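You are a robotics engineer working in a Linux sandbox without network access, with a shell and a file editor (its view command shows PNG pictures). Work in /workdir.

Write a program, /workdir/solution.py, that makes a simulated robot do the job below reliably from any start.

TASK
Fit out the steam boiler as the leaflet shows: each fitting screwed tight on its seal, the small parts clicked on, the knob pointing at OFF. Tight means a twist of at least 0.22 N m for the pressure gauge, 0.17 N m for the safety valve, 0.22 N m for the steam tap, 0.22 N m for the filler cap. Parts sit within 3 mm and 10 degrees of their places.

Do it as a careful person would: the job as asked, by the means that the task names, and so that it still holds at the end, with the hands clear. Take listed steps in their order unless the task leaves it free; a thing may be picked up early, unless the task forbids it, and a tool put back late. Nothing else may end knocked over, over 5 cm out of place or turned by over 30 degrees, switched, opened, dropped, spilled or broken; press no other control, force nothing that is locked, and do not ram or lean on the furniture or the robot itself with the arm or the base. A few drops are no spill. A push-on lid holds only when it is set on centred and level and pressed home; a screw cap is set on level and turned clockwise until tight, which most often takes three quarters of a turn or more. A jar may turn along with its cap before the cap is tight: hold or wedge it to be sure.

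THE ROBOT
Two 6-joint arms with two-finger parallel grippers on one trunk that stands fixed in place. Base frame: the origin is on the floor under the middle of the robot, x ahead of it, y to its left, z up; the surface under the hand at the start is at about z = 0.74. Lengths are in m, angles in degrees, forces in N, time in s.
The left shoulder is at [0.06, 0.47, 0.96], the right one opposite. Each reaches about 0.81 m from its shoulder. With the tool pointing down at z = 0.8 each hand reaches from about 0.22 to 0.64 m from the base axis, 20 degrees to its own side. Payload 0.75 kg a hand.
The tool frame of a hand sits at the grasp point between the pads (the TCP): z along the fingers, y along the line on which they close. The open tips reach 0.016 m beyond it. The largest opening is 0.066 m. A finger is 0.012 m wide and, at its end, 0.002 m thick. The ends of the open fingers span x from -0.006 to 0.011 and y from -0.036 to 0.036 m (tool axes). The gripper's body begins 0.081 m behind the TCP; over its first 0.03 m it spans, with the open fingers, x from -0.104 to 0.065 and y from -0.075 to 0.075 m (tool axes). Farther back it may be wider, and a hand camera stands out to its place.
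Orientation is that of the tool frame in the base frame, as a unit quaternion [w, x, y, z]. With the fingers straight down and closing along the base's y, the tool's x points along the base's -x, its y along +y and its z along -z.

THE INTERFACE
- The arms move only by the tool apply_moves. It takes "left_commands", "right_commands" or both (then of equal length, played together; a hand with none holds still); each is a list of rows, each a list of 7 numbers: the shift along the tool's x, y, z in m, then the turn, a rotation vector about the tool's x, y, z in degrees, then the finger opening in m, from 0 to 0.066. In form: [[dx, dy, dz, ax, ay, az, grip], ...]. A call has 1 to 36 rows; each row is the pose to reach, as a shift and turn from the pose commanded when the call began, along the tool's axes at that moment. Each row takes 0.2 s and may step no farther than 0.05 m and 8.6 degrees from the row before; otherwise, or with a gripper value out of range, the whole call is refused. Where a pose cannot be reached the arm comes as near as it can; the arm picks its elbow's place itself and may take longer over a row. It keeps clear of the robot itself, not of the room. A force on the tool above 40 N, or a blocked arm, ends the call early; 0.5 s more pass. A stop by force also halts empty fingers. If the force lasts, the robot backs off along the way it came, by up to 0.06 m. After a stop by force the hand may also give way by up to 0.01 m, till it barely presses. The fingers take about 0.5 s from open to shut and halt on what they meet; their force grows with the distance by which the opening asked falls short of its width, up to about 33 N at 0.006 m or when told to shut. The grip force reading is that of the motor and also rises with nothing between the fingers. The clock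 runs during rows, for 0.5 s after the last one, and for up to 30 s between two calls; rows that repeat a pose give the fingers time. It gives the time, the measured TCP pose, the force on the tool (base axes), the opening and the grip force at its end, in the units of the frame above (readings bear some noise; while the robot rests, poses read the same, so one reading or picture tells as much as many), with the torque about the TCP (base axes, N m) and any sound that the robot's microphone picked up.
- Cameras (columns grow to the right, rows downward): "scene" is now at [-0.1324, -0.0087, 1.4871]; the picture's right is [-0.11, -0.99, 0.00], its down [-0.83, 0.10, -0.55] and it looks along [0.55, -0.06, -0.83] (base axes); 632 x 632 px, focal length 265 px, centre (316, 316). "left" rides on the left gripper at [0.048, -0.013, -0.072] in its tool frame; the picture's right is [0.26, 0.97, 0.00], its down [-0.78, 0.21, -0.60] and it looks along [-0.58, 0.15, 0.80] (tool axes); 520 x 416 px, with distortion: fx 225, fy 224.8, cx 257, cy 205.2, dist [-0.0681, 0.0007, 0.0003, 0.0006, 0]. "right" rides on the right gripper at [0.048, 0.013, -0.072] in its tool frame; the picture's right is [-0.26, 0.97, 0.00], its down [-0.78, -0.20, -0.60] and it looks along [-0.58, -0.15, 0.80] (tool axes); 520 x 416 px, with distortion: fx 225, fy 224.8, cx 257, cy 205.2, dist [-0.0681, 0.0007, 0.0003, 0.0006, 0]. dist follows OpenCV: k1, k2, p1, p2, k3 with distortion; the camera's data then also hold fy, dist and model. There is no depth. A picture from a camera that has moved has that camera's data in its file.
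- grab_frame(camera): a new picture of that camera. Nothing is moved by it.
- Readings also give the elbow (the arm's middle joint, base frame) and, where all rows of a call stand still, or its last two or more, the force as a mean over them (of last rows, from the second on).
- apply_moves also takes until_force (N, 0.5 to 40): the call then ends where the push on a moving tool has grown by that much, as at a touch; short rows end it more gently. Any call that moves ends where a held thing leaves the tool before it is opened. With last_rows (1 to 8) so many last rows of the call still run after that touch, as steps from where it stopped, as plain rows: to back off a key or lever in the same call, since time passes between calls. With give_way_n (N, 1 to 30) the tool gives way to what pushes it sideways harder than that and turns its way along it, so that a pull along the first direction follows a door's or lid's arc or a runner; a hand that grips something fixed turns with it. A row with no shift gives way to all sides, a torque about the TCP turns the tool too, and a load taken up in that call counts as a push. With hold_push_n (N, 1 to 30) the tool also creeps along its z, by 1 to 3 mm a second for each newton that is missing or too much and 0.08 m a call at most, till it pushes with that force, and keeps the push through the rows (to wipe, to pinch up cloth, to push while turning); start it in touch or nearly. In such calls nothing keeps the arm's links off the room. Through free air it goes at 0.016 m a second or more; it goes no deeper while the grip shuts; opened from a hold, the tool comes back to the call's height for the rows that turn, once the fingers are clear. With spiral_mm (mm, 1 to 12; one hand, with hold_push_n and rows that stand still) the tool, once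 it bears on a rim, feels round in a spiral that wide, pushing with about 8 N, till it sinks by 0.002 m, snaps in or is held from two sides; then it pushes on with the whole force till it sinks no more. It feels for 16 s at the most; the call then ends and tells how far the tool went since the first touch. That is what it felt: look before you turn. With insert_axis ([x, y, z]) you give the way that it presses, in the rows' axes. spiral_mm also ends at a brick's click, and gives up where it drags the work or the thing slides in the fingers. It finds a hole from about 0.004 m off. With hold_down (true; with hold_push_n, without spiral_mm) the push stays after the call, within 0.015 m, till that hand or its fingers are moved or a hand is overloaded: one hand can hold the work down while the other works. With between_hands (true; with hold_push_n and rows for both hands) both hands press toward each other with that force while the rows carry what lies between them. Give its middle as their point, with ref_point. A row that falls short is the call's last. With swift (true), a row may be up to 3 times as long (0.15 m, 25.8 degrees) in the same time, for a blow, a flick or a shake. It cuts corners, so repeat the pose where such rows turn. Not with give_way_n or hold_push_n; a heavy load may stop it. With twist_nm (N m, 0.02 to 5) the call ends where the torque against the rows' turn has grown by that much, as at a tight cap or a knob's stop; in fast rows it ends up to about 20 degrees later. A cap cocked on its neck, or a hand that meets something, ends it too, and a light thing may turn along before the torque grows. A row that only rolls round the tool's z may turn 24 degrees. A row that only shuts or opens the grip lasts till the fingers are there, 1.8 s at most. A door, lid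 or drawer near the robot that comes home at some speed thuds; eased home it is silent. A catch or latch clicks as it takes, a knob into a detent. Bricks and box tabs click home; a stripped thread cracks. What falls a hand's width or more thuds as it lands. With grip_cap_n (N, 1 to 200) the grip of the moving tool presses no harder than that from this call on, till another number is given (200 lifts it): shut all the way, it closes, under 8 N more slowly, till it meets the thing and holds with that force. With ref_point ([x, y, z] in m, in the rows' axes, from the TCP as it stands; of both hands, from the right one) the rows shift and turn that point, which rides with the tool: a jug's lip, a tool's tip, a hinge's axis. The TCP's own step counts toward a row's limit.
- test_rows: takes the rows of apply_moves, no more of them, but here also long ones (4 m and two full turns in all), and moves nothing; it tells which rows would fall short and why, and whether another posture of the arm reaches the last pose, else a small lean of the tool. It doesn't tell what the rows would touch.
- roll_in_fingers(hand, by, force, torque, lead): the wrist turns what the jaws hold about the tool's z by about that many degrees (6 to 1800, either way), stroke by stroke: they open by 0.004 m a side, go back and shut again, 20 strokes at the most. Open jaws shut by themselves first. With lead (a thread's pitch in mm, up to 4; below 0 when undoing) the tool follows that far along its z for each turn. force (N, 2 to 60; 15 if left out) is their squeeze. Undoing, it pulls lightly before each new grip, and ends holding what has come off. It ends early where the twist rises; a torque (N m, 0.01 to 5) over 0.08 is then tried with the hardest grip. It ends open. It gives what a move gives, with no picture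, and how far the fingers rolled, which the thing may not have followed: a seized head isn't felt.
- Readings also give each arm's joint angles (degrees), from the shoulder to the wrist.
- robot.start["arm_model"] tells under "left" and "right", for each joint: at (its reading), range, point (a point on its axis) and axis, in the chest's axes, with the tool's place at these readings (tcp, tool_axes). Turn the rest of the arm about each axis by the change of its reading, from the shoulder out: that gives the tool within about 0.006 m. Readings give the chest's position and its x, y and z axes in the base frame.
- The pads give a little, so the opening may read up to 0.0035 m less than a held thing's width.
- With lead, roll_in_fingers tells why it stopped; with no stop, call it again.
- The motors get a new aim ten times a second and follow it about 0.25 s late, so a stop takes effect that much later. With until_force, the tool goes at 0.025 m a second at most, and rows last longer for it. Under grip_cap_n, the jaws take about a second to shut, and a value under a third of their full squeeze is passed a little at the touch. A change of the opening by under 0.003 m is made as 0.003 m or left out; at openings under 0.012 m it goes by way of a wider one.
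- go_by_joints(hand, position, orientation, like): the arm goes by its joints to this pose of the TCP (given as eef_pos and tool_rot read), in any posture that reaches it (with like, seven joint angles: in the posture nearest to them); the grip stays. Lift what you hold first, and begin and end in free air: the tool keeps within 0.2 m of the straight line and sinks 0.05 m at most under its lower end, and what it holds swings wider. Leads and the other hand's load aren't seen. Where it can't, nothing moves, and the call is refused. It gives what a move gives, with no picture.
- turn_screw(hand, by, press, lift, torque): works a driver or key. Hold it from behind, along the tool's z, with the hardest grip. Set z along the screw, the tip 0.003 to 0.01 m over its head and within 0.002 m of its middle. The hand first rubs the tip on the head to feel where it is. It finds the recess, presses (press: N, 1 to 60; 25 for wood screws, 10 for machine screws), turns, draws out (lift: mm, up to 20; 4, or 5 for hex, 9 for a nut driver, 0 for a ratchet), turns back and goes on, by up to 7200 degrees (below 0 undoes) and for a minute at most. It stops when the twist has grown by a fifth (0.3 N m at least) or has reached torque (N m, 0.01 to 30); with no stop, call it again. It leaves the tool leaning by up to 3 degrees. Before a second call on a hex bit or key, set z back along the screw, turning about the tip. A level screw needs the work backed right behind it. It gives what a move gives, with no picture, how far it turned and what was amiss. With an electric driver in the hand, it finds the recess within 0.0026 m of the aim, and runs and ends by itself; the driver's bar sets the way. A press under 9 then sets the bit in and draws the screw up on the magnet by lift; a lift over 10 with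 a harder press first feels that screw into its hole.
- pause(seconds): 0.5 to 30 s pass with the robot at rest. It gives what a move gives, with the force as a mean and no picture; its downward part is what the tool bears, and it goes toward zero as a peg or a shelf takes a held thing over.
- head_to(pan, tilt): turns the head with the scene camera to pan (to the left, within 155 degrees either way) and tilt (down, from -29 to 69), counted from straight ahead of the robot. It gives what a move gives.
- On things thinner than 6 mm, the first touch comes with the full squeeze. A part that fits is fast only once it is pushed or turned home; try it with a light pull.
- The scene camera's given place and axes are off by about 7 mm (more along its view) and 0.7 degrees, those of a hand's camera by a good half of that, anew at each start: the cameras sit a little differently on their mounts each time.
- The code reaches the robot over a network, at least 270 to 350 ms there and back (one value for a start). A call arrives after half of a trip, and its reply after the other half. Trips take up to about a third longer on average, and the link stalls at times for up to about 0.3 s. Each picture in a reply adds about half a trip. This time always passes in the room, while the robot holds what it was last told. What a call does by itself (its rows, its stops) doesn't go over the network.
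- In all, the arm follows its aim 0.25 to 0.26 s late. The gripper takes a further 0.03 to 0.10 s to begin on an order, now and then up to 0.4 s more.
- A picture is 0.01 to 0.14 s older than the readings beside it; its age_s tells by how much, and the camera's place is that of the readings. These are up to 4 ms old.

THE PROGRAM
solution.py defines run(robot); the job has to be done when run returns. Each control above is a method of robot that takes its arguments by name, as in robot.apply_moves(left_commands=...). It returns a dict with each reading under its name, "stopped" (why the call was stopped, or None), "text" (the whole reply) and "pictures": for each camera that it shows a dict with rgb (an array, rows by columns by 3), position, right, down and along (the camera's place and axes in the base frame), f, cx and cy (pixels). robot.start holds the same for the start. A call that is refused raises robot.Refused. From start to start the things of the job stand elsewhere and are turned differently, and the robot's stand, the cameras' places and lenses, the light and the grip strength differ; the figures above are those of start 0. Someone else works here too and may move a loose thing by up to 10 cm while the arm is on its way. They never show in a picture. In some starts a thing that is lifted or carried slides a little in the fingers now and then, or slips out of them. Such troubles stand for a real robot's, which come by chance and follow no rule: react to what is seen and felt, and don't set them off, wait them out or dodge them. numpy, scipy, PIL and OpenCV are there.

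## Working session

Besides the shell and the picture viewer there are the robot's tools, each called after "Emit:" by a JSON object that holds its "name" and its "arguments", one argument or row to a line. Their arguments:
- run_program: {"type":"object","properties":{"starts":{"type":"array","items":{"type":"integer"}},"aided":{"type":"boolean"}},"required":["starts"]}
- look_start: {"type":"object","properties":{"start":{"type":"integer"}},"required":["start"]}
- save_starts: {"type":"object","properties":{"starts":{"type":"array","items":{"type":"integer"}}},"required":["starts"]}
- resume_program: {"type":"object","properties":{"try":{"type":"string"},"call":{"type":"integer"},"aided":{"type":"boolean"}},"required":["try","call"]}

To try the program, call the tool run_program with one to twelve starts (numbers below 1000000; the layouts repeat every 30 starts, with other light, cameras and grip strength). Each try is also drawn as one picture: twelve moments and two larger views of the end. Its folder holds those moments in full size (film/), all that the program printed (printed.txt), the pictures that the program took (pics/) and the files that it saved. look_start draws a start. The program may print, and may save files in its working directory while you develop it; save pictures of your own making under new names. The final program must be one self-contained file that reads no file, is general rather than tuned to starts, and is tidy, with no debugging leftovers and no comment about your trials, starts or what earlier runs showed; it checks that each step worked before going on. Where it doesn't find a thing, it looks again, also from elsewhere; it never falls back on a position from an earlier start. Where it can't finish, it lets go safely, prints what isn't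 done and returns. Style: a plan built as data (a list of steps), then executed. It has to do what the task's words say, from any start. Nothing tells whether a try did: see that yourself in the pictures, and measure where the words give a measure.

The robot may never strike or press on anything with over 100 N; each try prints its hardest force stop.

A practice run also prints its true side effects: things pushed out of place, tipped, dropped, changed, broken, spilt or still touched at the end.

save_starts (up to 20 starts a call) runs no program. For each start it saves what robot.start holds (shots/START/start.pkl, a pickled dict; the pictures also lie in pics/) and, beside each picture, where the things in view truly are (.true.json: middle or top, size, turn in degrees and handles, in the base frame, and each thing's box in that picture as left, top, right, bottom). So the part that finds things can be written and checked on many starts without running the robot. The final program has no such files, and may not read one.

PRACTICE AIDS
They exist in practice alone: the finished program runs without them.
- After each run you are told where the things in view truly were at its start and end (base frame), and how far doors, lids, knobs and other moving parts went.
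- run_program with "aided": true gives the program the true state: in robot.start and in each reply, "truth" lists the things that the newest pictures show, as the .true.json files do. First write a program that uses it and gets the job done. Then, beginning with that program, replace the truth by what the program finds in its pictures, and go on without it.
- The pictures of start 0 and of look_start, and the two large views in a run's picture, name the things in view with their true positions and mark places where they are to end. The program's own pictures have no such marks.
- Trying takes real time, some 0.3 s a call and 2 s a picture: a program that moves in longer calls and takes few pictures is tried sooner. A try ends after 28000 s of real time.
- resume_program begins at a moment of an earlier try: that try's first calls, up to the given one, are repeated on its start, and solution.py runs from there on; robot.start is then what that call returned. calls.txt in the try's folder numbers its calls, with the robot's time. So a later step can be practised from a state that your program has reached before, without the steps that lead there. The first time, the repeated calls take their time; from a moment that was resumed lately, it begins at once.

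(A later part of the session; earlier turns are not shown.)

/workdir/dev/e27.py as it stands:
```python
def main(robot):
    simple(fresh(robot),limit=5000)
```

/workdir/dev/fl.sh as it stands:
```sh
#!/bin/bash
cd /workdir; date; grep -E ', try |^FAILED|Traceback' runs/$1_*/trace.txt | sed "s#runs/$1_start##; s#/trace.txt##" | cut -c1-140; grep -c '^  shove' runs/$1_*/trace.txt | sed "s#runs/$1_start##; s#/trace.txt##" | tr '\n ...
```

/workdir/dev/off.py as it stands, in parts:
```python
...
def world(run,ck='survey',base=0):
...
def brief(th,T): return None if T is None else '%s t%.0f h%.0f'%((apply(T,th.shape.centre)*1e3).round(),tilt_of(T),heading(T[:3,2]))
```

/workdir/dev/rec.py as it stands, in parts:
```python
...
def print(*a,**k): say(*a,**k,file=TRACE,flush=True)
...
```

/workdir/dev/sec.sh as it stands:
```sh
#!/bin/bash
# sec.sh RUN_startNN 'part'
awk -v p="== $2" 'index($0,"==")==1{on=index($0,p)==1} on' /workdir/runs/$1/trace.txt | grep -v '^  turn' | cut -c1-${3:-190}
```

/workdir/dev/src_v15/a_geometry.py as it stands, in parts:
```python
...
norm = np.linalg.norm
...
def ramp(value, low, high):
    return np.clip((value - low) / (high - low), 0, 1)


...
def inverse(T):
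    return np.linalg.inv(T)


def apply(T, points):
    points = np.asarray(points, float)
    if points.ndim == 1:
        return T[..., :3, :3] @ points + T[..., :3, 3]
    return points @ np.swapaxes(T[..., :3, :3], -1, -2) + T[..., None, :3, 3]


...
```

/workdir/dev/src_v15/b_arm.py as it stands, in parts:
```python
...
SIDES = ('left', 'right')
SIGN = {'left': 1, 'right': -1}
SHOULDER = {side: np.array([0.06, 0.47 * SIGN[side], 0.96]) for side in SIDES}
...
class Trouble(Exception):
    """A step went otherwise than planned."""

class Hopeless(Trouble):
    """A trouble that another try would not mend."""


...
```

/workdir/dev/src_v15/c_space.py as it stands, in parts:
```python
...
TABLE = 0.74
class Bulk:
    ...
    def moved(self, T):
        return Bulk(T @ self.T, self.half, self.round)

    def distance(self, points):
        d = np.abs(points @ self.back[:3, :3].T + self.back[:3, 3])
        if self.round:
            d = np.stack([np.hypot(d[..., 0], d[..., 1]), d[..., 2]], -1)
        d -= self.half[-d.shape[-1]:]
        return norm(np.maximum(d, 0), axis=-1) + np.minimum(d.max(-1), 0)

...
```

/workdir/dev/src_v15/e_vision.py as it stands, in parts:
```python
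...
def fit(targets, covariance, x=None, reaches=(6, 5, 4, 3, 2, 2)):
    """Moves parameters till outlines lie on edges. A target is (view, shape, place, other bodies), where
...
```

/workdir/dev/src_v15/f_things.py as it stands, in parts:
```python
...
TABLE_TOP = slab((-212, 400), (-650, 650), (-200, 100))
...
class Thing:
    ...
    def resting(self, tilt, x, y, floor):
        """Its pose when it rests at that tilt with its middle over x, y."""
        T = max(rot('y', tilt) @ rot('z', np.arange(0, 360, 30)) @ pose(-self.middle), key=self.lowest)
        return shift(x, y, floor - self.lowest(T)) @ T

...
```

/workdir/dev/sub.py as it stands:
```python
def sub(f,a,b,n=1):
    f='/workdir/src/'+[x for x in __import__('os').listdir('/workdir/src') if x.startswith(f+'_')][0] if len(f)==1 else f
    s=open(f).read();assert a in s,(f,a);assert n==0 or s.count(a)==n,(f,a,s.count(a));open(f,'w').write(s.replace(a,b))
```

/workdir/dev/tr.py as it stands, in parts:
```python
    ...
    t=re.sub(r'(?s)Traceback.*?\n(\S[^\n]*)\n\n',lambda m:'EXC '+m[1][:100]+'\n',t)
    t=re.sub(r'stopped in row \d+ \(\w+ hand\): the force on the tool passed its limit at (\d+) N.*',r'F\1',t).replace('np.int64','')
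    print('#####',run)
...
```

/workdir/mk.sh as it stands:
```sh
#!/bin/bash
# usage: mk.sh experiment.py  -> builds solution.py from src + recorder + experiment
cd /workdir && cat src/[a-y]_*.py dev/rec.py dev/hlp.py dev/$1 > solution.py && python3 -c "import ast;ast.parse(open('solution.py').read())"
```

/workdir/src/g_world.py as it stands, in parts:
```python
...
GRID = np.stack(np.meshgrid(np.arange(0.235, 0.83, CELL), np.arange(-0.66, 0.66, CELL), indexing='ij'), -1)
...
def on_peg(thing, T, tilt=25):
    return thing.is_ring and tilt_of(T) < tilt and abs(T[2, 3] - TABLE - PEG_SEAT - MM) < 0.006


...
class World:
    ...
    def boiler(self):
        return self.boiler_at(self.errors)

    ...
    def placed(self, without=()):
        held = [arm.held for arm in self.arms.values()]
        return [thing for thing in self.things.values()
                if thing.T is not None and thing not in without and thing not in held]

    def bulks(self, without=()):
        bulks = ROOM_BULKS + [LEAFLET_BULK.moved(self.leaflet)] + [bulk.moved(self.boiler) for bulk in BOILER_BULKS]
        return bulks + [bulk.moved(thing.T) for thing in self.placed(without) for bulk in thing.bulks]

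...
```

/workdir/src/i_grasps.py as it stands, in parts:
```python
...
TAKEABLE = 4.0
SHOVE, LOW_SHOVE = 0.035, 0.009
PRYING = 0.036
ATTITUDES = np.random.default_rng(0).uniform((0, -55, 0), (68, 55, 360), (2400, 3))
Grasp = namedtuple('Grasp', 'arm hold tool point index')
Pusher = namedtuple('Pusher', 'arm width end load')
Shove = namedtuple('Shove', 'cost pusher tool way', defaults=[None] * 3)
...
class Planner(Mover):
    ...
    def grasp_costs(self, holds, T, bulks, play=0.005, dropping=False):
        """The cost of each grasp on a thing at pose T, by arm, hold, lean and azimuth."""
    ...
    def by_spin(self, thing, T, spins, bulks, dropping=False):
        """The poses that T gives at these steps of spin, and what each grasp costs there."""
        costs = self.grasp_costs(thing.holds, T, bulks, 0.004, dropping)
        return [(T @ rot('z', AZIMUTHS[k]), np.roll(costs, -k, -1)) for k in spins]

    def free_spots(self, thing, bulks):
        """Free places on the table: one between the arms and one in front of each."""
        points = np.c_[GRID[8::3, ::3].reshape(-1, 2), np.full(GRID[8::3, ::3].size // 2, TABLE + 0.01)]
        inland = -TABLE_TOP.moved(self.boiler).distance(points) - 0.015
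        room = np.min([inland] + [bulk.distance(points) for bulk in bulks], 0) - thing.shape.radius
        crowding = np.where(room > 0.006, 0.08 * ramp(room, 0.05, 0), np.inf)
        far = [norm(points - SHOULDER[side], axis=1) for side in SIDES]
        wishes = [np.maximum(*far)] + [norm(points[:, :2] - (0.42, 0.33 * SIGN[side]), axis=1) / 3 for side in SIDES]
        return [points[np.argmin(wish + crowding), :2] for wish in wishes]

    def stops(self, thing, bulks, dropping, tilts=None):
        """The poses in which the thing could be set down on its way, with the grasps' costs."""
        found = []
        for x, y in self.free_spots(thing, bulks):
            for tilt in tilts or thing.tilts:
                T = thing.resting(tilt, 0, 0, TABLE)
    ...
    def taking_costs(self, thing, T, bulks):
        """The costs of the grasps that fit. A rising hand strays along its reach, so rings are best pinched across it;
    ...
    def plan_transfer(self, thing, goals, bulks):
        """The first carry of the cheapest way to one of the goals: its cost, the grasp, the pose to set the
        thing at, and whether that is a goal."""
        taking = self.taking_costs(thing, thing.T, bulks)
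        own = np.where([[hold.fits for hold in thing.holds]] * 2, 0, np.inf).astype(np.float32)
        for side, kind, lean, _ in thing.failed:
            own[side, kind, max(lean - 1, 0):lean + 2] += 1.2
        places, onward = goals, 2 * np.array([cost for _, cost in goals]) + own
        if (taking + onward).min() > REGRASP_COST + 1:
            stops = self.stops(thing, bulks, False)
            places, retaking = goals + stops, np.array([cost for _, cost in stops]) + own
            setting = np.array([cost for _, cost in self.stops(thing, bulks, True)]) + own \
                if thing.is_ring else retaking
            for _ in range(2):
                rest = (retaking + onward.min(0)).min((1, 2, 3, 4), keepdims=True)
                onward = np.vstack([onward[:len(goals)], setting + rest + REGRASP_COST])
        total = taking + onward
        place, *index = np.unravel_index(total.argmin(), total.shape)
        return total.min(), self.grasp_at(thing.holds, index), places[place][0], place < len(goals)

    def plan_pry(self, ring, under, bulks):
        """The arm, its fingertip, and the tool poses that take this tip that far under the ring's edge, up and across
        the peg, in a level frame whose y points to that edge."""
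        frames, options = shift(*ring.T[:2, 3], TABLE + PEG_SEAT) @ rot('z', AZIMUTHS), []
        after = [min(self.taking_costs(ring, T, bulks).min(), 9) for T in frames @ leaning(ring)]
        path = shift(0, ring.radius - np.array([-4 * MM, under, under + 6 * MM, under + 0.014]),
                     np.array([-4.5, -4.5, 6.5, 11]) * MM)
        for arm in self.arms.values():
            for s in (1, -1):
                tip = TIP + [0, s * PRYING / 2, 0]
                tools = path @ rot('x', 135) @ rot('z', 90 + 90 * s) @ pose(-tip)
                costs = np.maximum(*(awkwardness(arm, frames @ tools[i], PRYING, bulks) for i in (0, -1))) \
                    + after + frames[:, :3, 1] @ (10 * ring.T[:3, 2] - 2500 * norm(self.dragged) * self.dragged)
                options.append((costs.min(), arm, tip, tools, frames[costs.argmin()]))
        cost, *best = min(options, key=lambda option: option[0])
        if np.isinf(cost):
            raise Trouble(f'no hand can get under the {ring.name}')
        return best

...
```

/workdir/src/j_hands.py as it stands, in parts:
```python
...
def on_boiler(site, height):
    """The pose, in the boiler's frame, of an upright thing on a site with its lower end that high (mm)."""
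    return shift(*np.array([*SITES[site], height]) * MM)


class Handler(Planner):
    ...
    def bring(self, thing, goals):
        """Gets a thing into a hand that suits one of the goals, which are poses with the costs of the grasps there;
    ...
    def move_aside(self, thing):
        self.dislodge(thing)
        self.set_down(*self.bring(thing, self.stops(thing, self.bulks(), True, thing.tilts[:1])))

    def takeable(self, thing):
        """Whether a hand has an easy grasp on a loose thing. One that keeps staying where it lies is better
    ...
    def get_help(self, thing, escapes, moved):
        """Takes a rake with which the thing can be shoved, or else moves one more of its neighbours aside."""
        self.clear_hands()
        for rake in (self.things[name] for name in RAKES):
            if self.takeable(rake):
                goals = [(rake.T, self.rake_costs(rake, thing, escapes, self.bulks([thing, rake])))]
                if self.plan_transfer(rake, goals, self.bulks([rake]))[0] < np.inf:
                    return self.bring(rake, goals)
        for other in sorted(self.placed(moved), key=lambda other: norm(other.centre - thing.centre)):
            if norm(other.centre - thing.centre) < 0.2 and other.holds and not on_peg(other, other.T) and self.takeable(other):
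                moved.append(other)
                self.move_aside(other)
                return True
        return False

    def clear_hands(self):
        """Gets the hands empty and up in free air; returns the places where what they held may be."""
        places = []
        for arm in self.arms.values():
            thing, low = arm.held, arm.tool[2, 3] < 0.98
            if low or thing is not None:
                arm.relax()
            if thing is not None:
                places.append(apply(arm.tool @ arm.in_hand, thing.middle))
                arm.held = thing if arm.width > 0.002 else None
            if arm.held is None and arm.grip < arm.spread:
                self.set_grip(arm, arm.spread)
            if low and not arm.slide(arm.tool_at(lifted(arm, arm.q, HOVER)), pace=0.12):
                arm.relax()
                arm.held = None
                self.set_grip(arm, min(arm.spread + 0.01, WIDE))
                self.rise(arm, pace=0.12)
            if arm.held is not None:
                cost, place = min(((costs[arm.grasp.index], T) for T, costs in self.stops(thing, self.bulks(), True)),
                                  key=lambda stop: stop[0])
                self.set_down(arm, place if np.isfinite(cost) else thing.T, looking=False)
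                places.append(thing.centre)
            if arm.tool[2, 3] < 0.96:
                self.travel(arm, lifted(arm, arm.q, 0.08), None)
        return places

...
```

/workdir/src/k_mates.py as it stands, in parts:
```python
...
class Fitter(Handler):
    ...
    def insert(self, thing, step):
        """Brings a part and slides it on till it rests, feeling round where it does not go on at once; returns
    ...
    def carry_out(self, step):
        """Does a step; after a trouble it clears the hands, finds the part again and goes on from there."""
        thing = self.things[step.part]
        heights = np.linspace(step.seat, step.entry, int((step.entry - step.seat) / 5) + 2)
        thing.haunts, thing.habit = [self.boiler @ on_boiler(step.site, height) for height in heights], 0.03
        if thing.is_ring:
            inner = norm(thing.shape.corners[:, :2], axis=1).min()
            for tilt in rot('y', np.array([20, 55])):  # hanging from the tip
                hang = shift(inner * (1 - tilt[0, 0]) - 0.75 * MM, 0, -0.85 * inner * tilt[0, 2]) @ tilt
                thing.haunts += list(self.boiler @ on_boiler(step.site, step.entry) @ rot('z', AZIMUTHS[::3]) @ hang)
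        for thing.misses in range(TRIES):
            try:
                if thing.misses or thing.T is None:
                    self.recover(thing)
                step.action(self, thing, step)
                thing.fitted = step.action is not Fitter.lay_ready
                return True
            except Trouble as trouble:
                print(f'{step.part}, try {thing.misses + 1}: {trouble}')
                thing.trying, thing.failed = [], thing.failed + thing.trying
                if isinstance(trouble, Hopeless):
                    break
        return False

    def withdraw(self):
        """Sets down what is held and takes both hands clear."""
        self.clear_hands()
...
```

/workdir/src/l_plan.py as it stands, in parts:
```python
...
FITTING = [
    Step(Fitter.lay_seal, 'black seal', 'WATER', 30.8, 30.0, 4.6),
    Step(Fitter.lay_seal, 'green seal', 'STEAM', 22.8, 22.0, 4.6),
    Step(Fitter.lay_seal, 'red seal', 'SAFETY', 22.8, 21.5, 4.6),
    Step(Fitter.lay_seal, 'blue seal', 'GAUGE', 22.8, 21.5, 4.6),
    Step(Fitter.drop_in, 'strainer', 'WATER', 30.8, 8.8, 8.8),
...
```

Emit:
{"name": "run_program", "arguments": {
  "starts": [192,194,196,198],
  "aided": true
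}}

```text
start 192: the program ran to its end; ended at 3079 s after 1716 calls; force stops 0; side effects: none; picture: runs/099_start192/film.png
truly, at the start (base frame, m): blue seal middle [0.474, 0.241, 0.764], turned -56.0 degrees; red seal middle [0.513, 0.183, 0.764], turned -56.0 degrees; green seal middle [0.536, 0.283, 0.764], turned -56.0 degrees; black seal middle [0.575, 0.225, 0.764], turned -56.0 degrees; pressure gauge middle [0.517, -0.556, 0.762], turned 164.0 degrees; safety valve middle [0.291, -0.462, 0.753], turned 103.0 degrees; steam tap middle [0.6, -0.209, 0.751], turned 18.0 degrees; filler cap middle [0.543, -0.359, 0.773], turned 73.0 degrees; red handwheel middle [0.595, -0.282, 0.748], turned 69.0 degrees; red lamp lens middle [0.298, -0.049, 0.748], turned 77.0 degrees; green lamp lens middle [0.361, 0.182, 0.748], turned 170.0 degrees; heat knob middle [0.631, -0.444, 0.75], turned 156.0 degrees; blue outlet stopper middle [0.277, -0.167, 0.75], turned -116.0 degrees; seal board middle [0.527, 0.234, 0.754], turned -56.0 degrees; stopper stand middle [0.305, -0.305, 0.75], turned -90.0 degrees; fitting board middle [0.5, -0.405, 0.75], turned -90.0 degrees
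truly, at the end (base frame, m): blue seal middle [0.494, 0.005, 0.847], turned 124.0 degrees; red seal middle [0.495, -0.095, 0.847], turned -55.0 degrees; green seal middle [0.495, -0.194, 0.847], turned -170.0 degrees; black seal middle [0.404, 0.005, 0.847], turned -53.0 degrees; pressure gauge middle [0.495, 0.005, 0.871], turned -80.0 degrees; safety valve middle [0.495, -0.095, 0.882], turned 171.0 degrees; steam tap middle [0.5, -0.192, 0.877], turned 31.0 degrees; filler cap middle [0.403, 0.005, 0.872], turned -151.0 degrees; red handwheel middle [0.495, -0.195, 0.904], turned 61.0 degrees; red lamp lens middle [0.429, -0.065, 0.849], turned 125.0 degrees; green lamp lens middle [0.383, -0.065, 0.849], turned 110.0 degrees; heat knob middle [0.4, -0.13, 0.85], turned -90.0 degrees; blue outlet stopper middle [0.403, -0.2, 0.862], turned 119.0 degrees; stopper stand middle [0.305, -0.305, 0.75], turned -90.0 degrees; fitting board middle [0.5, -0.405, 0.75], turned -90.0 degrees; seal board middle [0.524, 0.224, 0.754], turned -56.0 degrees
END t3079 cpu 166 c1716 ready strainer +0; strainer +1; safety valve +1; blue stopper +1

start 194: the program ran to its end; ended at 3277 s after 1806 calls; force stops 6, the hardest at 40 N; side effects: none; picture: runs/099_start194/film.png
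truly, at the start (base frame, m): blue seal middle [0.483, 0.463, 0.764], turned -63.0 degrees; red seal middle [0.515, 0.4, 0.764], turned -63.0 degrees; green seal middle [0.55, 0.497, 0.764], turned -63.0 degrees; black seal middle [0.582, 0.434, 0.764], turned -63.0 degrees; strainer middle [0.305, 0.284, 0.759], turned 25.0 degrees; pressure gauge middle [0.594, -0.116, 0.772], turned -124.0 degrees; safety valve middle [0.4, -0.085, 0.752], turned -14.0 degrees; steam tap middle [0.44, -0.318, 0.751], turned -168.0 degrees; filler cap middle [0.6, 0.007, 0.763], turned 81.0 degrees; red handwheel middle [0.315, -0.243, 0.748], turned 25.0 degrees; red lamp lens middle [0.449, 0.318, 0.748], turned 90.0 degrees; heat knob middle [0.285, -0.033, 0.75], turned 53.0 degrees; blue outlet stopper middle [0.377, -0.059, 0.75], turned -77.0 degrees; stopper stand middle [0.305, -0.105, 0.75], turned -90.0 degrees; seal board middle [0.535, 0.45, 0.754], turned -63.0 degrees; fitting board middle [0.526, -0.185, 0.75], turned -86.0 degrees
truly, at the end (base frame, m): green seal middle [0.495, 0.004, 0.847], turned -22.0 degrees; black seal middle [0.404, 0.204, 0.847], turned -60.0 degrees; pressure gauge middle [0.495, 0.205, 0.871], turned -105.0 degrees; safety valve middle [0.495, 0.105, 0.882], turned 80.0 degrees; steam tap middle [0.496, 0.011, 0.877], turned 77.0 degrees; filler cap middle [0.403, 0.205, 0.872], turned 99.0 degrees; red handwheel middle [0.495, 0.005, 0.904], turned 165.0 degrees; red lamp lens middle [0.429, 0.135, 0.849], turned 88.0 degrees; green lamp lens middle [0.383, 0.135, 0.849], turned 151.0 degrees; heat knob middle [0.4, 0.07, 0.85], turned -90.0 degrees; blue outlet stopper middle [0.403, 0.0, 0.862], turned 167.0 degrees; seal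 board middle [0.536, 0.459, 0.754], turned -59.0 degrees; stopper stand middle [0.305, -0.105, 0.75], turned -90.0 degrees
END t3277 cpu 173 c1806 ready green lens +0; ready blue stopper +0; ready filler cap +0

start 196: the program ran to its end; ended at 2859 s after 1493 calls; force stops 1, the hardest at 40 N; side effects: none; picture: runs/099_start196/film.png
truly, at the start (base frame, m): blue seal middle [0.472, 0.359, 0.764], turned -99.0 degrees; red seal middle [0.461, 0.289, 0.764], turned -99.0 degrees; green seal middle [0.546, 0.347, 0.764], turned -99.0 degrees; black seal middle [0.535, 0.278, 0.764], turned -99.0 degrees; strainer middle [0.361, 0.238, 0.759], turned 127.0 degrees; pressure gauge middle [0.437, -0.251, 0.762], turned -163.0 degrees; safety valve middle [0.313, -0.238, 0.753], turned 29.0 degrees; filler cap middle [0.649, -0.16, 0.773], turned 72.0 degrees; red handwheel middle [0.329, 0.016, 0.748], turned 164.0 degrees; red lamp lens middle [0.361, 0.524, 0.748], turned -179.0 degrees; green lamp lens middle [0.663, 0.428, 0.748], turned -5.0 degrees; heat knob middle [0.348, -0.323, 0.75], turned -92.0 degrees; blue outlet stopper middle [0.374, 0.117, 0.75], turned 136.0 degrees; stopper stand middle [0.355, -0.155, 0.75], turned -90.0 degrees; seal board middle [0.506, 0.318, 0.754], turned -99.0 degrees; fitting board middle [0.594, -0.232, 0.75], turned -91.0 degrees
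truly, at the end (base frame, m): blue seal middle [0.544, 0.156, 0.847], turned 30.0 degrees; red seal middle [0.545, 0.055, 0.847], turned 15.0 degrees; green seal middle [0.545, -0.045, 0.847], turned -95.0 degrees; black seal middle [0.452, 0.154, 0.847], turned -88.0 degrees; pressure gauge middle [0.545, 0.155, 0.871], turned -177.0 degrees; safety valve middle [0.545, 0.055, 0.882], turned -140.0 degrees; steam tap middle [0.548, -0.04, 0.877], turned 65.0 degrees; filler cap middle [0.453, 0.155, 0.872], turned 90.0 degrees; red handwheel middle [0.545, -0.045, 0.904], turned -150.0 degrees; red lamp lens middle [0.479, 0.085, 0.849], turned 0.0 degrees; green lamp lens middle [0.433, 0.085, 0.849], turned -8.0 degrees; heat knob middle [0.45, 0.02, 0.85], turned -90.0 degrees; blue outlet stopper middle [0.453, -0.05, 0.862], turned 120.0 degrees; seal board middle [0.506, 0.31, 0.754], turned -98.0 degrees; stopper stand middle [0.355, -0.155, 0.75], turned -90.0 degrees
END t2859 cpu 146 c1493 ready steam tap +1; steam tap +1; green lens +1

start 198: the program ran to its end; ended at 2822 s after 1531 calls; force stops 2, the hardest at 40 N; side effects: none; picture: runs/099_start198/film.png
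truly, at the start (base frame, m): blue seal middle [0.505, 0.263, 0.764], turned -88.0 degrees; red seal middle [0.508, 0.193, 0.764], turned -88.0 degrees; green seal middle [0.58, 0.265, 0.764], turned -88.0 degrees; black seal middle [0.583, 0.195, 0.764], turned -88.0 degrees; strainer middle [0.569, 0.416, 0.759], turned 15.0 degrees; pressure gauge middle [0.646, -0.15, 0.762], turned 100.0 degrees; safety valve middle [0.677, -0.371, 0.753], turned 173.0 degrees; steam tap middle [0.38, -0.545, 0.751], turned -77.0 degrees; filler cap middle [0.618, -0.483, 0.768], turned -130.0 degrees; red handwheel middle [0.35, -0.213, 0.748], turned -151.0 degrees; red lamp lens middle [0.349, 0.29, 0.748], turned -160.0 degrees; green lamp lens middle [0.591, 0.091, 0.748], turned 150.0 degrees; heat knob middle [0.34, -0.401, 0.75], turned 17.0 degrees; blue outlet stopper middle [0.553, -0.564, 0.75], turned 7.0 degrees; stopper stand middle [0.355, -0.305, 0.75], turned -90.0 degrees; fitting board middle [0.533, -0.389, 0.75], turned -81.0 degrees
truly, at the end (base frame, m): red seal middle [0.545, -0.095, 0.847], turned -105.0 degrees; green seal middle [0.594, 0.275, 0.763], turned -79.0 degrees; black seal middle [0.454, 0.004, 0.847], turned -118.0 degrees; pressure gauge middle [0.545, 0.005, 0.871], turned 16.0 degrees; safety valve middle [0.545, -0.095, 0.882], turned -157.0 degrees; steam tap middle [0.38, -0.545, 0.751], turned -77.0 degrees; filler cap middle [0.453, 0.005, 0.872], turned -32.0 degrees; red handwheel middle [0.35, -0.213, 0.748], turned -151.0 degrees; red lamp lens middle [0.479, -0.065, 0.849], turned 84.0 degrees; green lamp lens middle [0.433, -0.065, 0.849], turned -179.0 degrees; heat knob middle [0.45, -0.13, 0.85], turned -91.0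 degrees; blue outlet stopper middle [0.453, -0.2, 0.862], turned 112.0 degrees; stopper stand middle [0.355, -0.305, 0.75], turned -90.0 degrees; fitting board middle [0.533, -0.389, 0.75], turned -81.0 degrees; seal board middle [0.553, 0.234, 0.754], turned -85.0 degrees
END t2822 cpu 146 c1531 ready pressure gauge +0; green seal FAILED
```

```bash
/workdir/dev/fl.sh 099
```

```text
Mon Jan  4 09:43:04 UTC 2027
192:strainer, try 1: the strainer is not where it was
192:safety valve, try 1: the safety valve sits badly in the hand
192:blue stopper, try 1: something is in the way of the right hand
196:steam tap, try 1: something is in the way of the right hand
196:steam tap, try 1: the right arm was stopped: stopped in row 11 (right hand): the force on the tool passed its limit at 40 N (the reading
196:green lens, try 1: the green lens is not where it was
198:green seal, try 1: no hand can bring the green seal to its place
198:green seal, try 2: no hand can bring the green seal to its place
198:green seal, try 3: no hand can bring the green seal to its place
198:green seal, try 4: no hand can bring the green seal to its place
198:green seal, try 5: no hand can bring the green seal to its place
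198:green seal, try 6: no hand can bring the green seal to its place
198:green seal, try 7: no hand can bring the green seal to its place
198:green seal, try 8: no hand can bring the green seal to its place
198:green seal, try 9: no hand can bring the green seal to its place
198:green seal, try 10: no hand can bring the green seal to its place
198:FAILED green seal
192:5 194:9 196:1 198:3 
```

```bash
cd /workdir; dev/sec.sh 099_start198 'ready pressure gauge' 150 | grep -v creep; cd dev; cat > /tmp/t.py <<'E'
from off import *
W,V=world('099_start198','black_seal')
g=W.things['green seal'];step=FITTING[1]
print({n:brief(t,t.T) for n,t in W.things.items()})
b=W.bulks([g]);print('taking',W.taking_costs(g,g.T,b).min((2,3)))
goal=W.boiler@on_boiler(step.site,step.rest)
print('goal',W.by_spin(g,goal,step.spins,b)[0][1].min((2,3)))
print(W.free_spots(g,b))
for d in (False,True):
  for T,c in W.stops(g,b,d)[::24]: print(T[:3,3],c.min((2,3)).ravel())
E
python - < /tmp/t.py
```

```text
== ready pressure gauge t130 c52
  shove pressure gauge c52 t130 [ 649. -143.  763.] tilt 0 [0.646, -0.15, 0.762] y100.0 t0 5.3 right tips way -75 h42
  sink c62 n5 [-0.8 -5.7 -0.7  1.4 -0.8] w0.0 F9 [0.646, -0.15, 0.762] y100.0 t0 
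  shove pressure gauge c89 t212 [ 664. -178.  763.] tilt 0 [0.66, -0.184, 0.762] y99.0 t0 3.4 right tips way 30 h30
  sink c109 n14 [-0.3 -0.1 -0.6 -0.1  1.7] w0.0 F6 [0.66, -0.184, 0.762] y99.0 t0 
  shove pressure gauge c135 t290 [ 673. -169.  763.] tilt 1 [0.67, -0.177, 0.762] y105.0 t0 3.6 right tips way -30 h42
  sink c148 n6 [-0.9 -0.5 -3.3  0.5 -0. ] w0.0 F32 [0.67, -0.177, 0.762] y105.0 t0 
!! 163 stopped in row 2 (right hand): the force on the tool passed its limit at 40 N (the reading
!! 172 stopped in row 3 (right hand): the force on the tool passed its limit at 40 N (the reading
   aim lost c174 travel [-0.2  2.7 -1.1  0.1  0.3 -0.2]
 take pressure gauge c182 right hold 0 lean 30 [0.689, -0.186, 0.762] y107.0 t0
  held c193 w48.4 g33 [0.57, 0.56] [-0.1  0.1  0.4 -0.7 -0.3 -0.6] [0.688, -0.186, 0.796] y108.0 t0
  set c202 [336.  -0. 786.] t0 [0.338, -0.005, 0.762] y59.0 t0
ck ready_pressure_gauge 202
== ready pressure gauge t403 c202
{'seal board': '[551. 237. 754.] t1 h102', 'fitting board': '[ 537. -382.  750.] t0 h-13', 'stopper stand': '[ 360. -302.  750.] t0 h-149', 'black seal': '[455.   9. 847.] t1 h116', 'green seal': '[582. 276. 762.] t8 h132', 'red seal': '[515. 198. 764.] t1 h102', 'blue seal': '[508. 268. 764.] t1 h102', 'filler cap': '[ 625. -478.  765.] t0 h-121', 'pressure gauge': '[336.  -0. 763.] t0 h146', 'strainer': '[562. 422. 759.] t0 h-30', 'red handwheel': '[ 354. -210.  748.] t0 h26', 'safety valve': '[ 682. -364.  753.] t90 h-6', 'steam tap': '[ 387. -540.  751.] t95 h-169', 'heat knob': '[ 345. -398.  750.] t0 h69', 'blue stopper': '[ 560. -557.  750.] t90 h-82', 'green lens': '[592.  97. 748.] t0 h168', 'red lens': '[347. 291. 748.] t0 h30'}
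taking [[inf inf inf inf]
 [inf inf inf inf]]
goal [[ inf  inf  inf  inf]
 [0.97 0.97  inf  inf]]
[array([0.38, 0.  ]), array([0.41, 0.35]), array([ 0.4 , -0.36])]
[0.38 0.   0.74] [inf inf inf inf inf inf inf inf]
[0.41 0.35 0.74] [0.64 0.64  inf  inf  inf  inf  inf  inf]
[ 0.4  -0.36  0.74] [ inf  inf  inf  inf 0.64 0.64  inf  inf]
[0.38 0.   0.74] [inf inf inf inf inf inf inf inf]
[0.41 0.35 0.74] [0.64 0.64 0.36 0.36  inf  inf  inf  inf]
[ 0.4  -0.36  0.74] [ inf  inf  inf  inf 0.64 0.64 0.36 0.36]
```

```bash
cd /workdir/dev; python - <<'E'
from sub import sub
sub('i','''    def free_spots(self, thing, bulks):
        """Free places on the table: one between the arms and one in front of each."""
        points = np.c_[GRID[8::3, ::3].reshape(-1, 2), np.full(GRID[8::3, ::3].size // 2, TABLE + 0.01)]
        inland = -TABLE_TOP.moved(self.boiler).distance(points) - 0.015
        room = np.min([inland] + [bulk.distance(points) for bulk in bulks], 0) - thing.shape.radius
        crowding = np.where(room > 0.006, 0.08 * ramp(room, 0.05, 0), np.inf)
        far = [norm(points - SHOULDER[side], axis=1) for side in SIDES]
        wishes = [np.maximum(*far)] + [norm(points[:, :2] - (0.42, 0.33 * SIGN[side]), axis=1) / 3 for side in SIDES]
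        return [points[np.argmin(wish + crowding), :2] for wish in wishes]

    def stops(self, thing, bulks, dropping, tilts=None):
        """The poses in which the thing could be set down on its way, with the grasps' costs."""
        found = []
        for x, y in self.free_spots(thing, bulks):
''','''    def crowding(self, thing, bulks):
        """How hemmed in the thing would be at each of the table's spots; infinite where it would not fit."""
        inland = -TABLE_TOP.moved(self.boiler).distance(SPOTS) - 0.015
        room = np.min([inland] + [bulk.distance(SPOTS) for bulk in bulks], 0) - thing.shape.radius
        return np.where(room > 0.006, 0.08 * ramp(room, 0.05, 0), np.inf)

    def side_spots(self, thing, bulks):
        """A free place on the table in front of each arm."""
        crowding = self.crowding(thing, bulks)
        return [SPOTS[np.argmin(norm(SPOTS[:, :2] - (0.42, 0.33 * SIGN[side]), axis=1) / 3 + crowding), :2] for side in SIDES]

    def middle_spot(self, thing, bulks):
        """A free place on the table that both hands can get at."""
        def cost(option):
            T = thing.resting(thing.tilts[0], *option[1], TABLE)
            return 10 * option[0] + self.grasp_costs(thing.holds[:1], T, bulks).min((1, 2, 3)).max()

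        far, options = np.max([norm(SPOTS - SHOULDER[side], axis=1) for side in SIDES], 0) + self.crowding(thing, bulks), []
        for _ in range(5):
            options.append((far.min(), SPOTS[far.argmin(), :2]))
            far[norm(SPOTS - SPOTS[far.argmin()], axis=1) < 0.035] = np.inf
        return min(options, key=cost)[1]

    def parking(self, thing, tilts=None):
        return self.stops(thing, self.side_spots(thing, self.bulks()), self.bulks(), True, tilts)

    def stops(self, thing, spots, bulks, dropping, tilts=None):
        """The poses in which the thing could be set down at these spots, with the grasps' costs."""
        found = []
        for x, y in spots:
''')
sub('i','''            stops = self.stops(thing, bulks, False)
''','''            spots = [self.middle_spot(thing, bulks), *self.side_spots(thing, bulks)]
            stops = self.stops(thing, spots, bulks, False)
''')
sub('i',"for _, cost in self.stops(thing, bulks, True)])","for _, cost in self.stops(thing, spots, bulks, True)])")
sub('i','''PRYING = 0.036
''','''PRYING = 0.036
SPOTS = np.insert(GRID[8::3, ::3].reshape(-1, 2), 2, TABLE + 0.01, axis=1)
BETWEEN_ARMS = np.array([0.3, 0, TABLE])
''')
sub('j',"self.bring(thing, self.stops(thing, self.bulks(), True, thing.tilts[:1]))","self.bring(thing, self.parking(thing, thing.tilts[:1]))")
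sub('j','''                cost, place = min(((costs[arm.grasp.index], T) for T, costs in self.stops(thing, self.bulks(), True)),
                                  key=lambda stop: stop[0])
''','''                cost, place = min(((costs[arm.grasp.index], T) for T, costs in self.parking(thing)), key=lambda stop: stop[0])
''')
sub('j','''            if np.isinf(cost):
                raise Trouble(f'no hand can bring''','''            if np.isinf(cost):
                raise Crowded(f'no hand can bring''')
sub('j','''        for other in sorted(self.placed(moved), key=lambda other: norm(other.centre - thing.centre)):
            if norm(other.centre - thing.centre) < 0.2 and other.holds and not on_peg(other, other.T) and self.takeable(other):
''','''        return self.make_room(thing.centre, moved)

    def make_room(self, place, moved):
        """Moves aside the loose part that is nearest to a place, of those not yet moved."""
        for other in sorted(self.placed(moved), key=lambda other: norm(other.centre - place)):
            if norm(other.centre - place) < 0.2 and other.holds and not on_peg(other, other.T) and self.takeable(other):
''')
sub('b','''class Hopeless(Trouble):''','''class Crowded(Trouble):
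    """There is no room to pass a thing from hand to hand."""


class Hopeless(Trouble):''')
sub('k','''                if isinstance(trouble, Hopeless):
                    break
''','''                if isinstance(trouble, Hopeless):
                    break
                if isinstance(trouble, Crowded):
                    with suppress(Trouble):
                        self.make_room(BETWEEN_ARMS, [thing])
''')
E
grep -n "free_spots\|self.stops" ../src/*.py hlp.py; cat > /tmp/t.py <<'E'
from off import *
import time
W,V=world('099_start198','black_seal')
g=W.things['green seal'];step=FITTING[1]
b=W.bulks([g])
for n in ('green seal','safety valve','filler cap','strainer'):
  g=W.things[n];b=W.bulks([g]);t=time.time();s=W.middle_spot(g,b);print(n,s,time.time()-t)
  print(np.min([c.min((2,3)).ravel() for T,c in W.stops(g,[s],b,False)],0))
E
python - < /tmp/t.py; cd ..; dev/sec.sh 099_start192 'safety valve' 150 | head -8;  dev/sec.sh 099_start192 'blue stopper' 150 | head -8; dev/sec.sh 099_start196 'ready steam tap' 150 | head -20;  dev/sec.sh 099_start196 'steam tap' 150 | head -12
```

```text
../src/i_grasps.py:100:        return self.stops(thing, self.side_spots(thing, self.bulks()), self.bulks(), True, tilts)
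../src/i_grasps.py:138:            stops = self.stops(thing, spots, bulks, False)
../src/i_grasps.py:140:            setting = np.array([cost for _, cost in self.stops(thing, spots, bulks, True)]) + own \
green seal [0.34 0.07] 0.2680683135986328
[0.64 0.64  inf  inf 0.78 0.96  inf  inf]
safety valve [0.34 0.07] 0.17258882522583008
[0.   0.3  1.26 0.14 0.44  inf]
filler cap [0.34 0.07] 0.38605809211730957
[0.   0.12]
strainer [0.34 0.07] 0.43615245819091797
[0.   0.33 0.12 0.93]
== safety valve t1841 c1090
 take safety valve c1090 right hold 0 lean 44 [0.344, -0.416, 0.753] y-179.0 t90
  held c1102 w23.7 g33 [0.77, 0.77] [ -0.1  -0.    0.6 -33.3   0.3 -33.2] [0.343, -0.416, 0.792] y176.0 t90
safety valve, try 1: the safety valve sits badly in the hand
   aim lost c1106 relax [ 0.  -0.8  3.7  0.3 -1.4  1.2]
  set c1117 [ 339. -408.  753.] t89 [0.337, -0.403, 0.752] y36.0 t90
 take safety valve c1124 right hold 0 lean 47 [0.337, -0.403, 0.752] y36.0 t90
  held c1135 w23.7 g33 [0.51, 0.54] [ 0.9  0.  -0.6 -4.7  0.1  5.5] [0.335, -0.404, 0.792] y34.0 t90
== blue stopper t2887 c1589
 take blue stopper c1589 right hold 0 lean 5 [0.277, -0.167, 0.75] y-116.0 t91
  held c1602 w18.2 g34 [0.83, 0.81] [ 0.2 -0.2  0.3 -0.  -2.2 -0.1] [0.274, -0.17, 0.788] y-116.0 t91
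  set c1611 [ 349. -383.  749.] t90 [0.348, -0.393, 0.75] y175.0 t91
 take blue stopper c1611 right hold 0 lean 45 [0.348, -0.393, 0.75] y175.0 t91
blue stopper, try 1: something is in the way of the right hand
 take blue stopper c1628 right hold 0 lean 32 [0.348, -0.393, 0.75] y175.0 t91
  held c1639 w18.2 g33 [0.65, 0.63] [ 0.1 -0.2  0.6 -0.1 -0.  -0.1] [0.345, -0.394, 0.788] y175.0 t91
== ready steam tap t124 c55
 take filler cap c57 right hold 0 lean 30 [0.649, -0.16, 0.773] y72.0 t0
  held c71 w49.3 g33 [0.63, 0.62] [ 0.4 -0.1  0.6  0.5 -0.4  0.3] [0.648, -0.162, 0.807] y72.0 t1
  set c83 [ 447. -362.  760.] t0 [0.448, -0.364, 0.763] y136.0 t0
 take safety valve c87 right hold 0 lean 3 [0.313, -0.238, 0.753] y29.0 t89
  held c106 w23.9 g33 [0.83, 0.84] [ 1.  -0.  -2.1  3.   0.7  0.3] [0.312, -0.238, 0.792] y17.0 t89
  set c116 [ 389. -455.  751.] t90 [0.39, -0.452, 0.752] y5.0 t90
 take safety valve c116 right hold 2 lean 53 [0.39, -0.452, 0.752] y5.0 t90
  held c127 w27.6 g34 [0.48, 0.45] [-0.2 -0.2  0.1 -2.1  2.   1.3] [0.39, -0.451, 0.792] y1.0 t90
  shove steam tap c127 t296 [653. -38. 751.] tilt 96 [0.653, -0.037, 0.751] y151.0 t95 4.1 right rake way -60 h9
  sink c150 n15 [1.4 0.6 5.1 1.2 0.5] w27.6 F6 [0.653, -0.037, 0.751] y151.0 t95 
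   creep c158 [ 1.  1. -0.] [6, 6, 3, 1, 0, 0, 0, 0] F11
  set c192 [ 386. -456.  753.] t89 [0.386, -0.452, 0.753] y-91.0 t89
 take steam tap c193 right hold 1 lean 47 [0.669, -0.064, 0.751] y156.0 t95
steam tap, try 1: something is in the way of the right hand
ck ready_steam_tap 207
== ready steam tap t435 c207
== steam tap t1728 c924
 take steam tap c924 right hold 1 lean 48 [0.669, -0.064, 0.751] y156.0 t95
!! 938 stopped in row 11 (right hand): the force on the tool passed its limit at 40 N (the readin
steam tap, try 1: the right arm was stopped: stopped in row 11 (right hand): the force on the tool passed its limit at 40 N (the readings are from aft
  set c950 [ 434. -372.  754.] t95 [0.423, -0.367, 0.751] y-180.0 t95
 take steam tap c957 right hold 0 lean 45 [0.423, -0.367, 0.751] y-180.0 t95
  held c969 w23.6 g33 [0.83, 0.76] [-0.1 -0.1 -0.2 -1.4  0.2 -0.6] [0.421, -0.369, 0.789] y180.0 t96
   sight c980 [-0.6  0.7 14.5 -0.2 -0.1] [0.63, 0.67] [0.548, -0.039, 0.896] y60.0 t0
   sight c1002 [ 0.2 -0.3 14.2 -0.5 -0.1] [0.62, 0.69] [0.548, -0.04, 0.896] y59.0 t1
  sink c1007 n4 [-0.1 -1.1  0.1 -1.4  0.3] w23.6 F6 [0.548, -0.04, 0.882] y60.0 t0 
  seat c1010 [ 0.6  2.2 12.1] tilt 0.3 head 61 [0.548, -0.04, 0.882] y60.0 t0
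  strokes c1010 right 75 lean 38 run_down
```

```bash
cd /workdir/dev; python - <<'E'
from sub import sub
sub('k','''        goal = self.boiler @ on_boiler(step.site, step.rest)
        arm, rest = self.bring(thing, self.by_spin(thing, goal, step.spins, self.bulks([thing])))
        return arm, inverse(self.boiler) @ rest
''','''        goals = self.by_spin(thing, self.boiler @ on_boiler(step.site, step.rest), step.spins, self.bulks([thing]))
        arm, rest = self.bring(thing, goals)
        facing = (rest @ arm.grasp.tool @ arm.in_hand)[:3, 0]  # it may have turned in the fingers
        return arm, inverse(self.boiler) @ max((T for T, _ in goals), key=lambda T: T[:3, 0] @ facing)
''')
sub('k','''        """Moves a part into the open if no hand could take it once the parts before it are on the boiler."""''','''        """Moves a part into the open if it lies behind the boiler, or would be hard to take once the parts before
        it are on."""''')
sub('k','''        if self.taking_costs(thing, thing.T, bulks).min() > TAKEABLE - 0.4:
            self.move_aside(thing)
''','''        x, y, _ = apply(inverse(self.boiler), thing.centre)
        if x > 0.09 and abs(y) < 0.15 or self.taking_costs(thing, thing.T, bulks).min() > TAKEABLE - 1:
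            self.move_aside(thing)
''')
sub('k','''            except Trouble as trouble:
                print(f'{step.part}, try''','''            except (Trouble, np.linalg.LinAlgError) as trouble:
                print(f'{step.part}, try''')
E
cd ..; ./mk.sh e27.py; cd dev; cat > /tmp/t.py <<'E'
from off import *
W,V=world('099_start198','black_seal')
for n,i in (('safety valve',6),('filler cap',5),('strainer',4),('green lens',10)):
  g=W.things[n];step=FITTING[i];b=W.bulks([g]);goals=W.by_spin(g,W.boiler@on_boiler(step.site,step.rest),step.spins,b)
  r=W.plan_transfer(g,goals,b);print(n,r[0],r[1].index,r[2][:3,3],r[3]);r=W.plan_transfer(g,W.parking(g,g.tilts[:1]),b);print(n,r[0],r[2][:3,3],r[3])
E
python - < /tmp/t.py | sed 's/np.int64//g'
```

```text
safety valve 4.207238 ((1), (0), (3), (4)) [ 0.39 -0.34  0.75] False
safety valve 0.9022464 [ 0.4  -0.39  0.75] True
filler cap 0.75151354 ((1), (0), (15), (8)) [0.45 0.01 0.85] True
filler cap 0.060179155 [ 0.4  -0.36  0.74] True
strainer 0.5722024 ((0), (0), (22), (0)) [0.45 0.01 0.85] True
strainer 2.3501188e-05 [0.41 0.36 0.74] True
green lens 1.2054939 ((0), (0), (23), (21)) [ 0.44 -0.06  0.84] True
green lens 0.9349643 [0.41 0.35 0.74] True
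```

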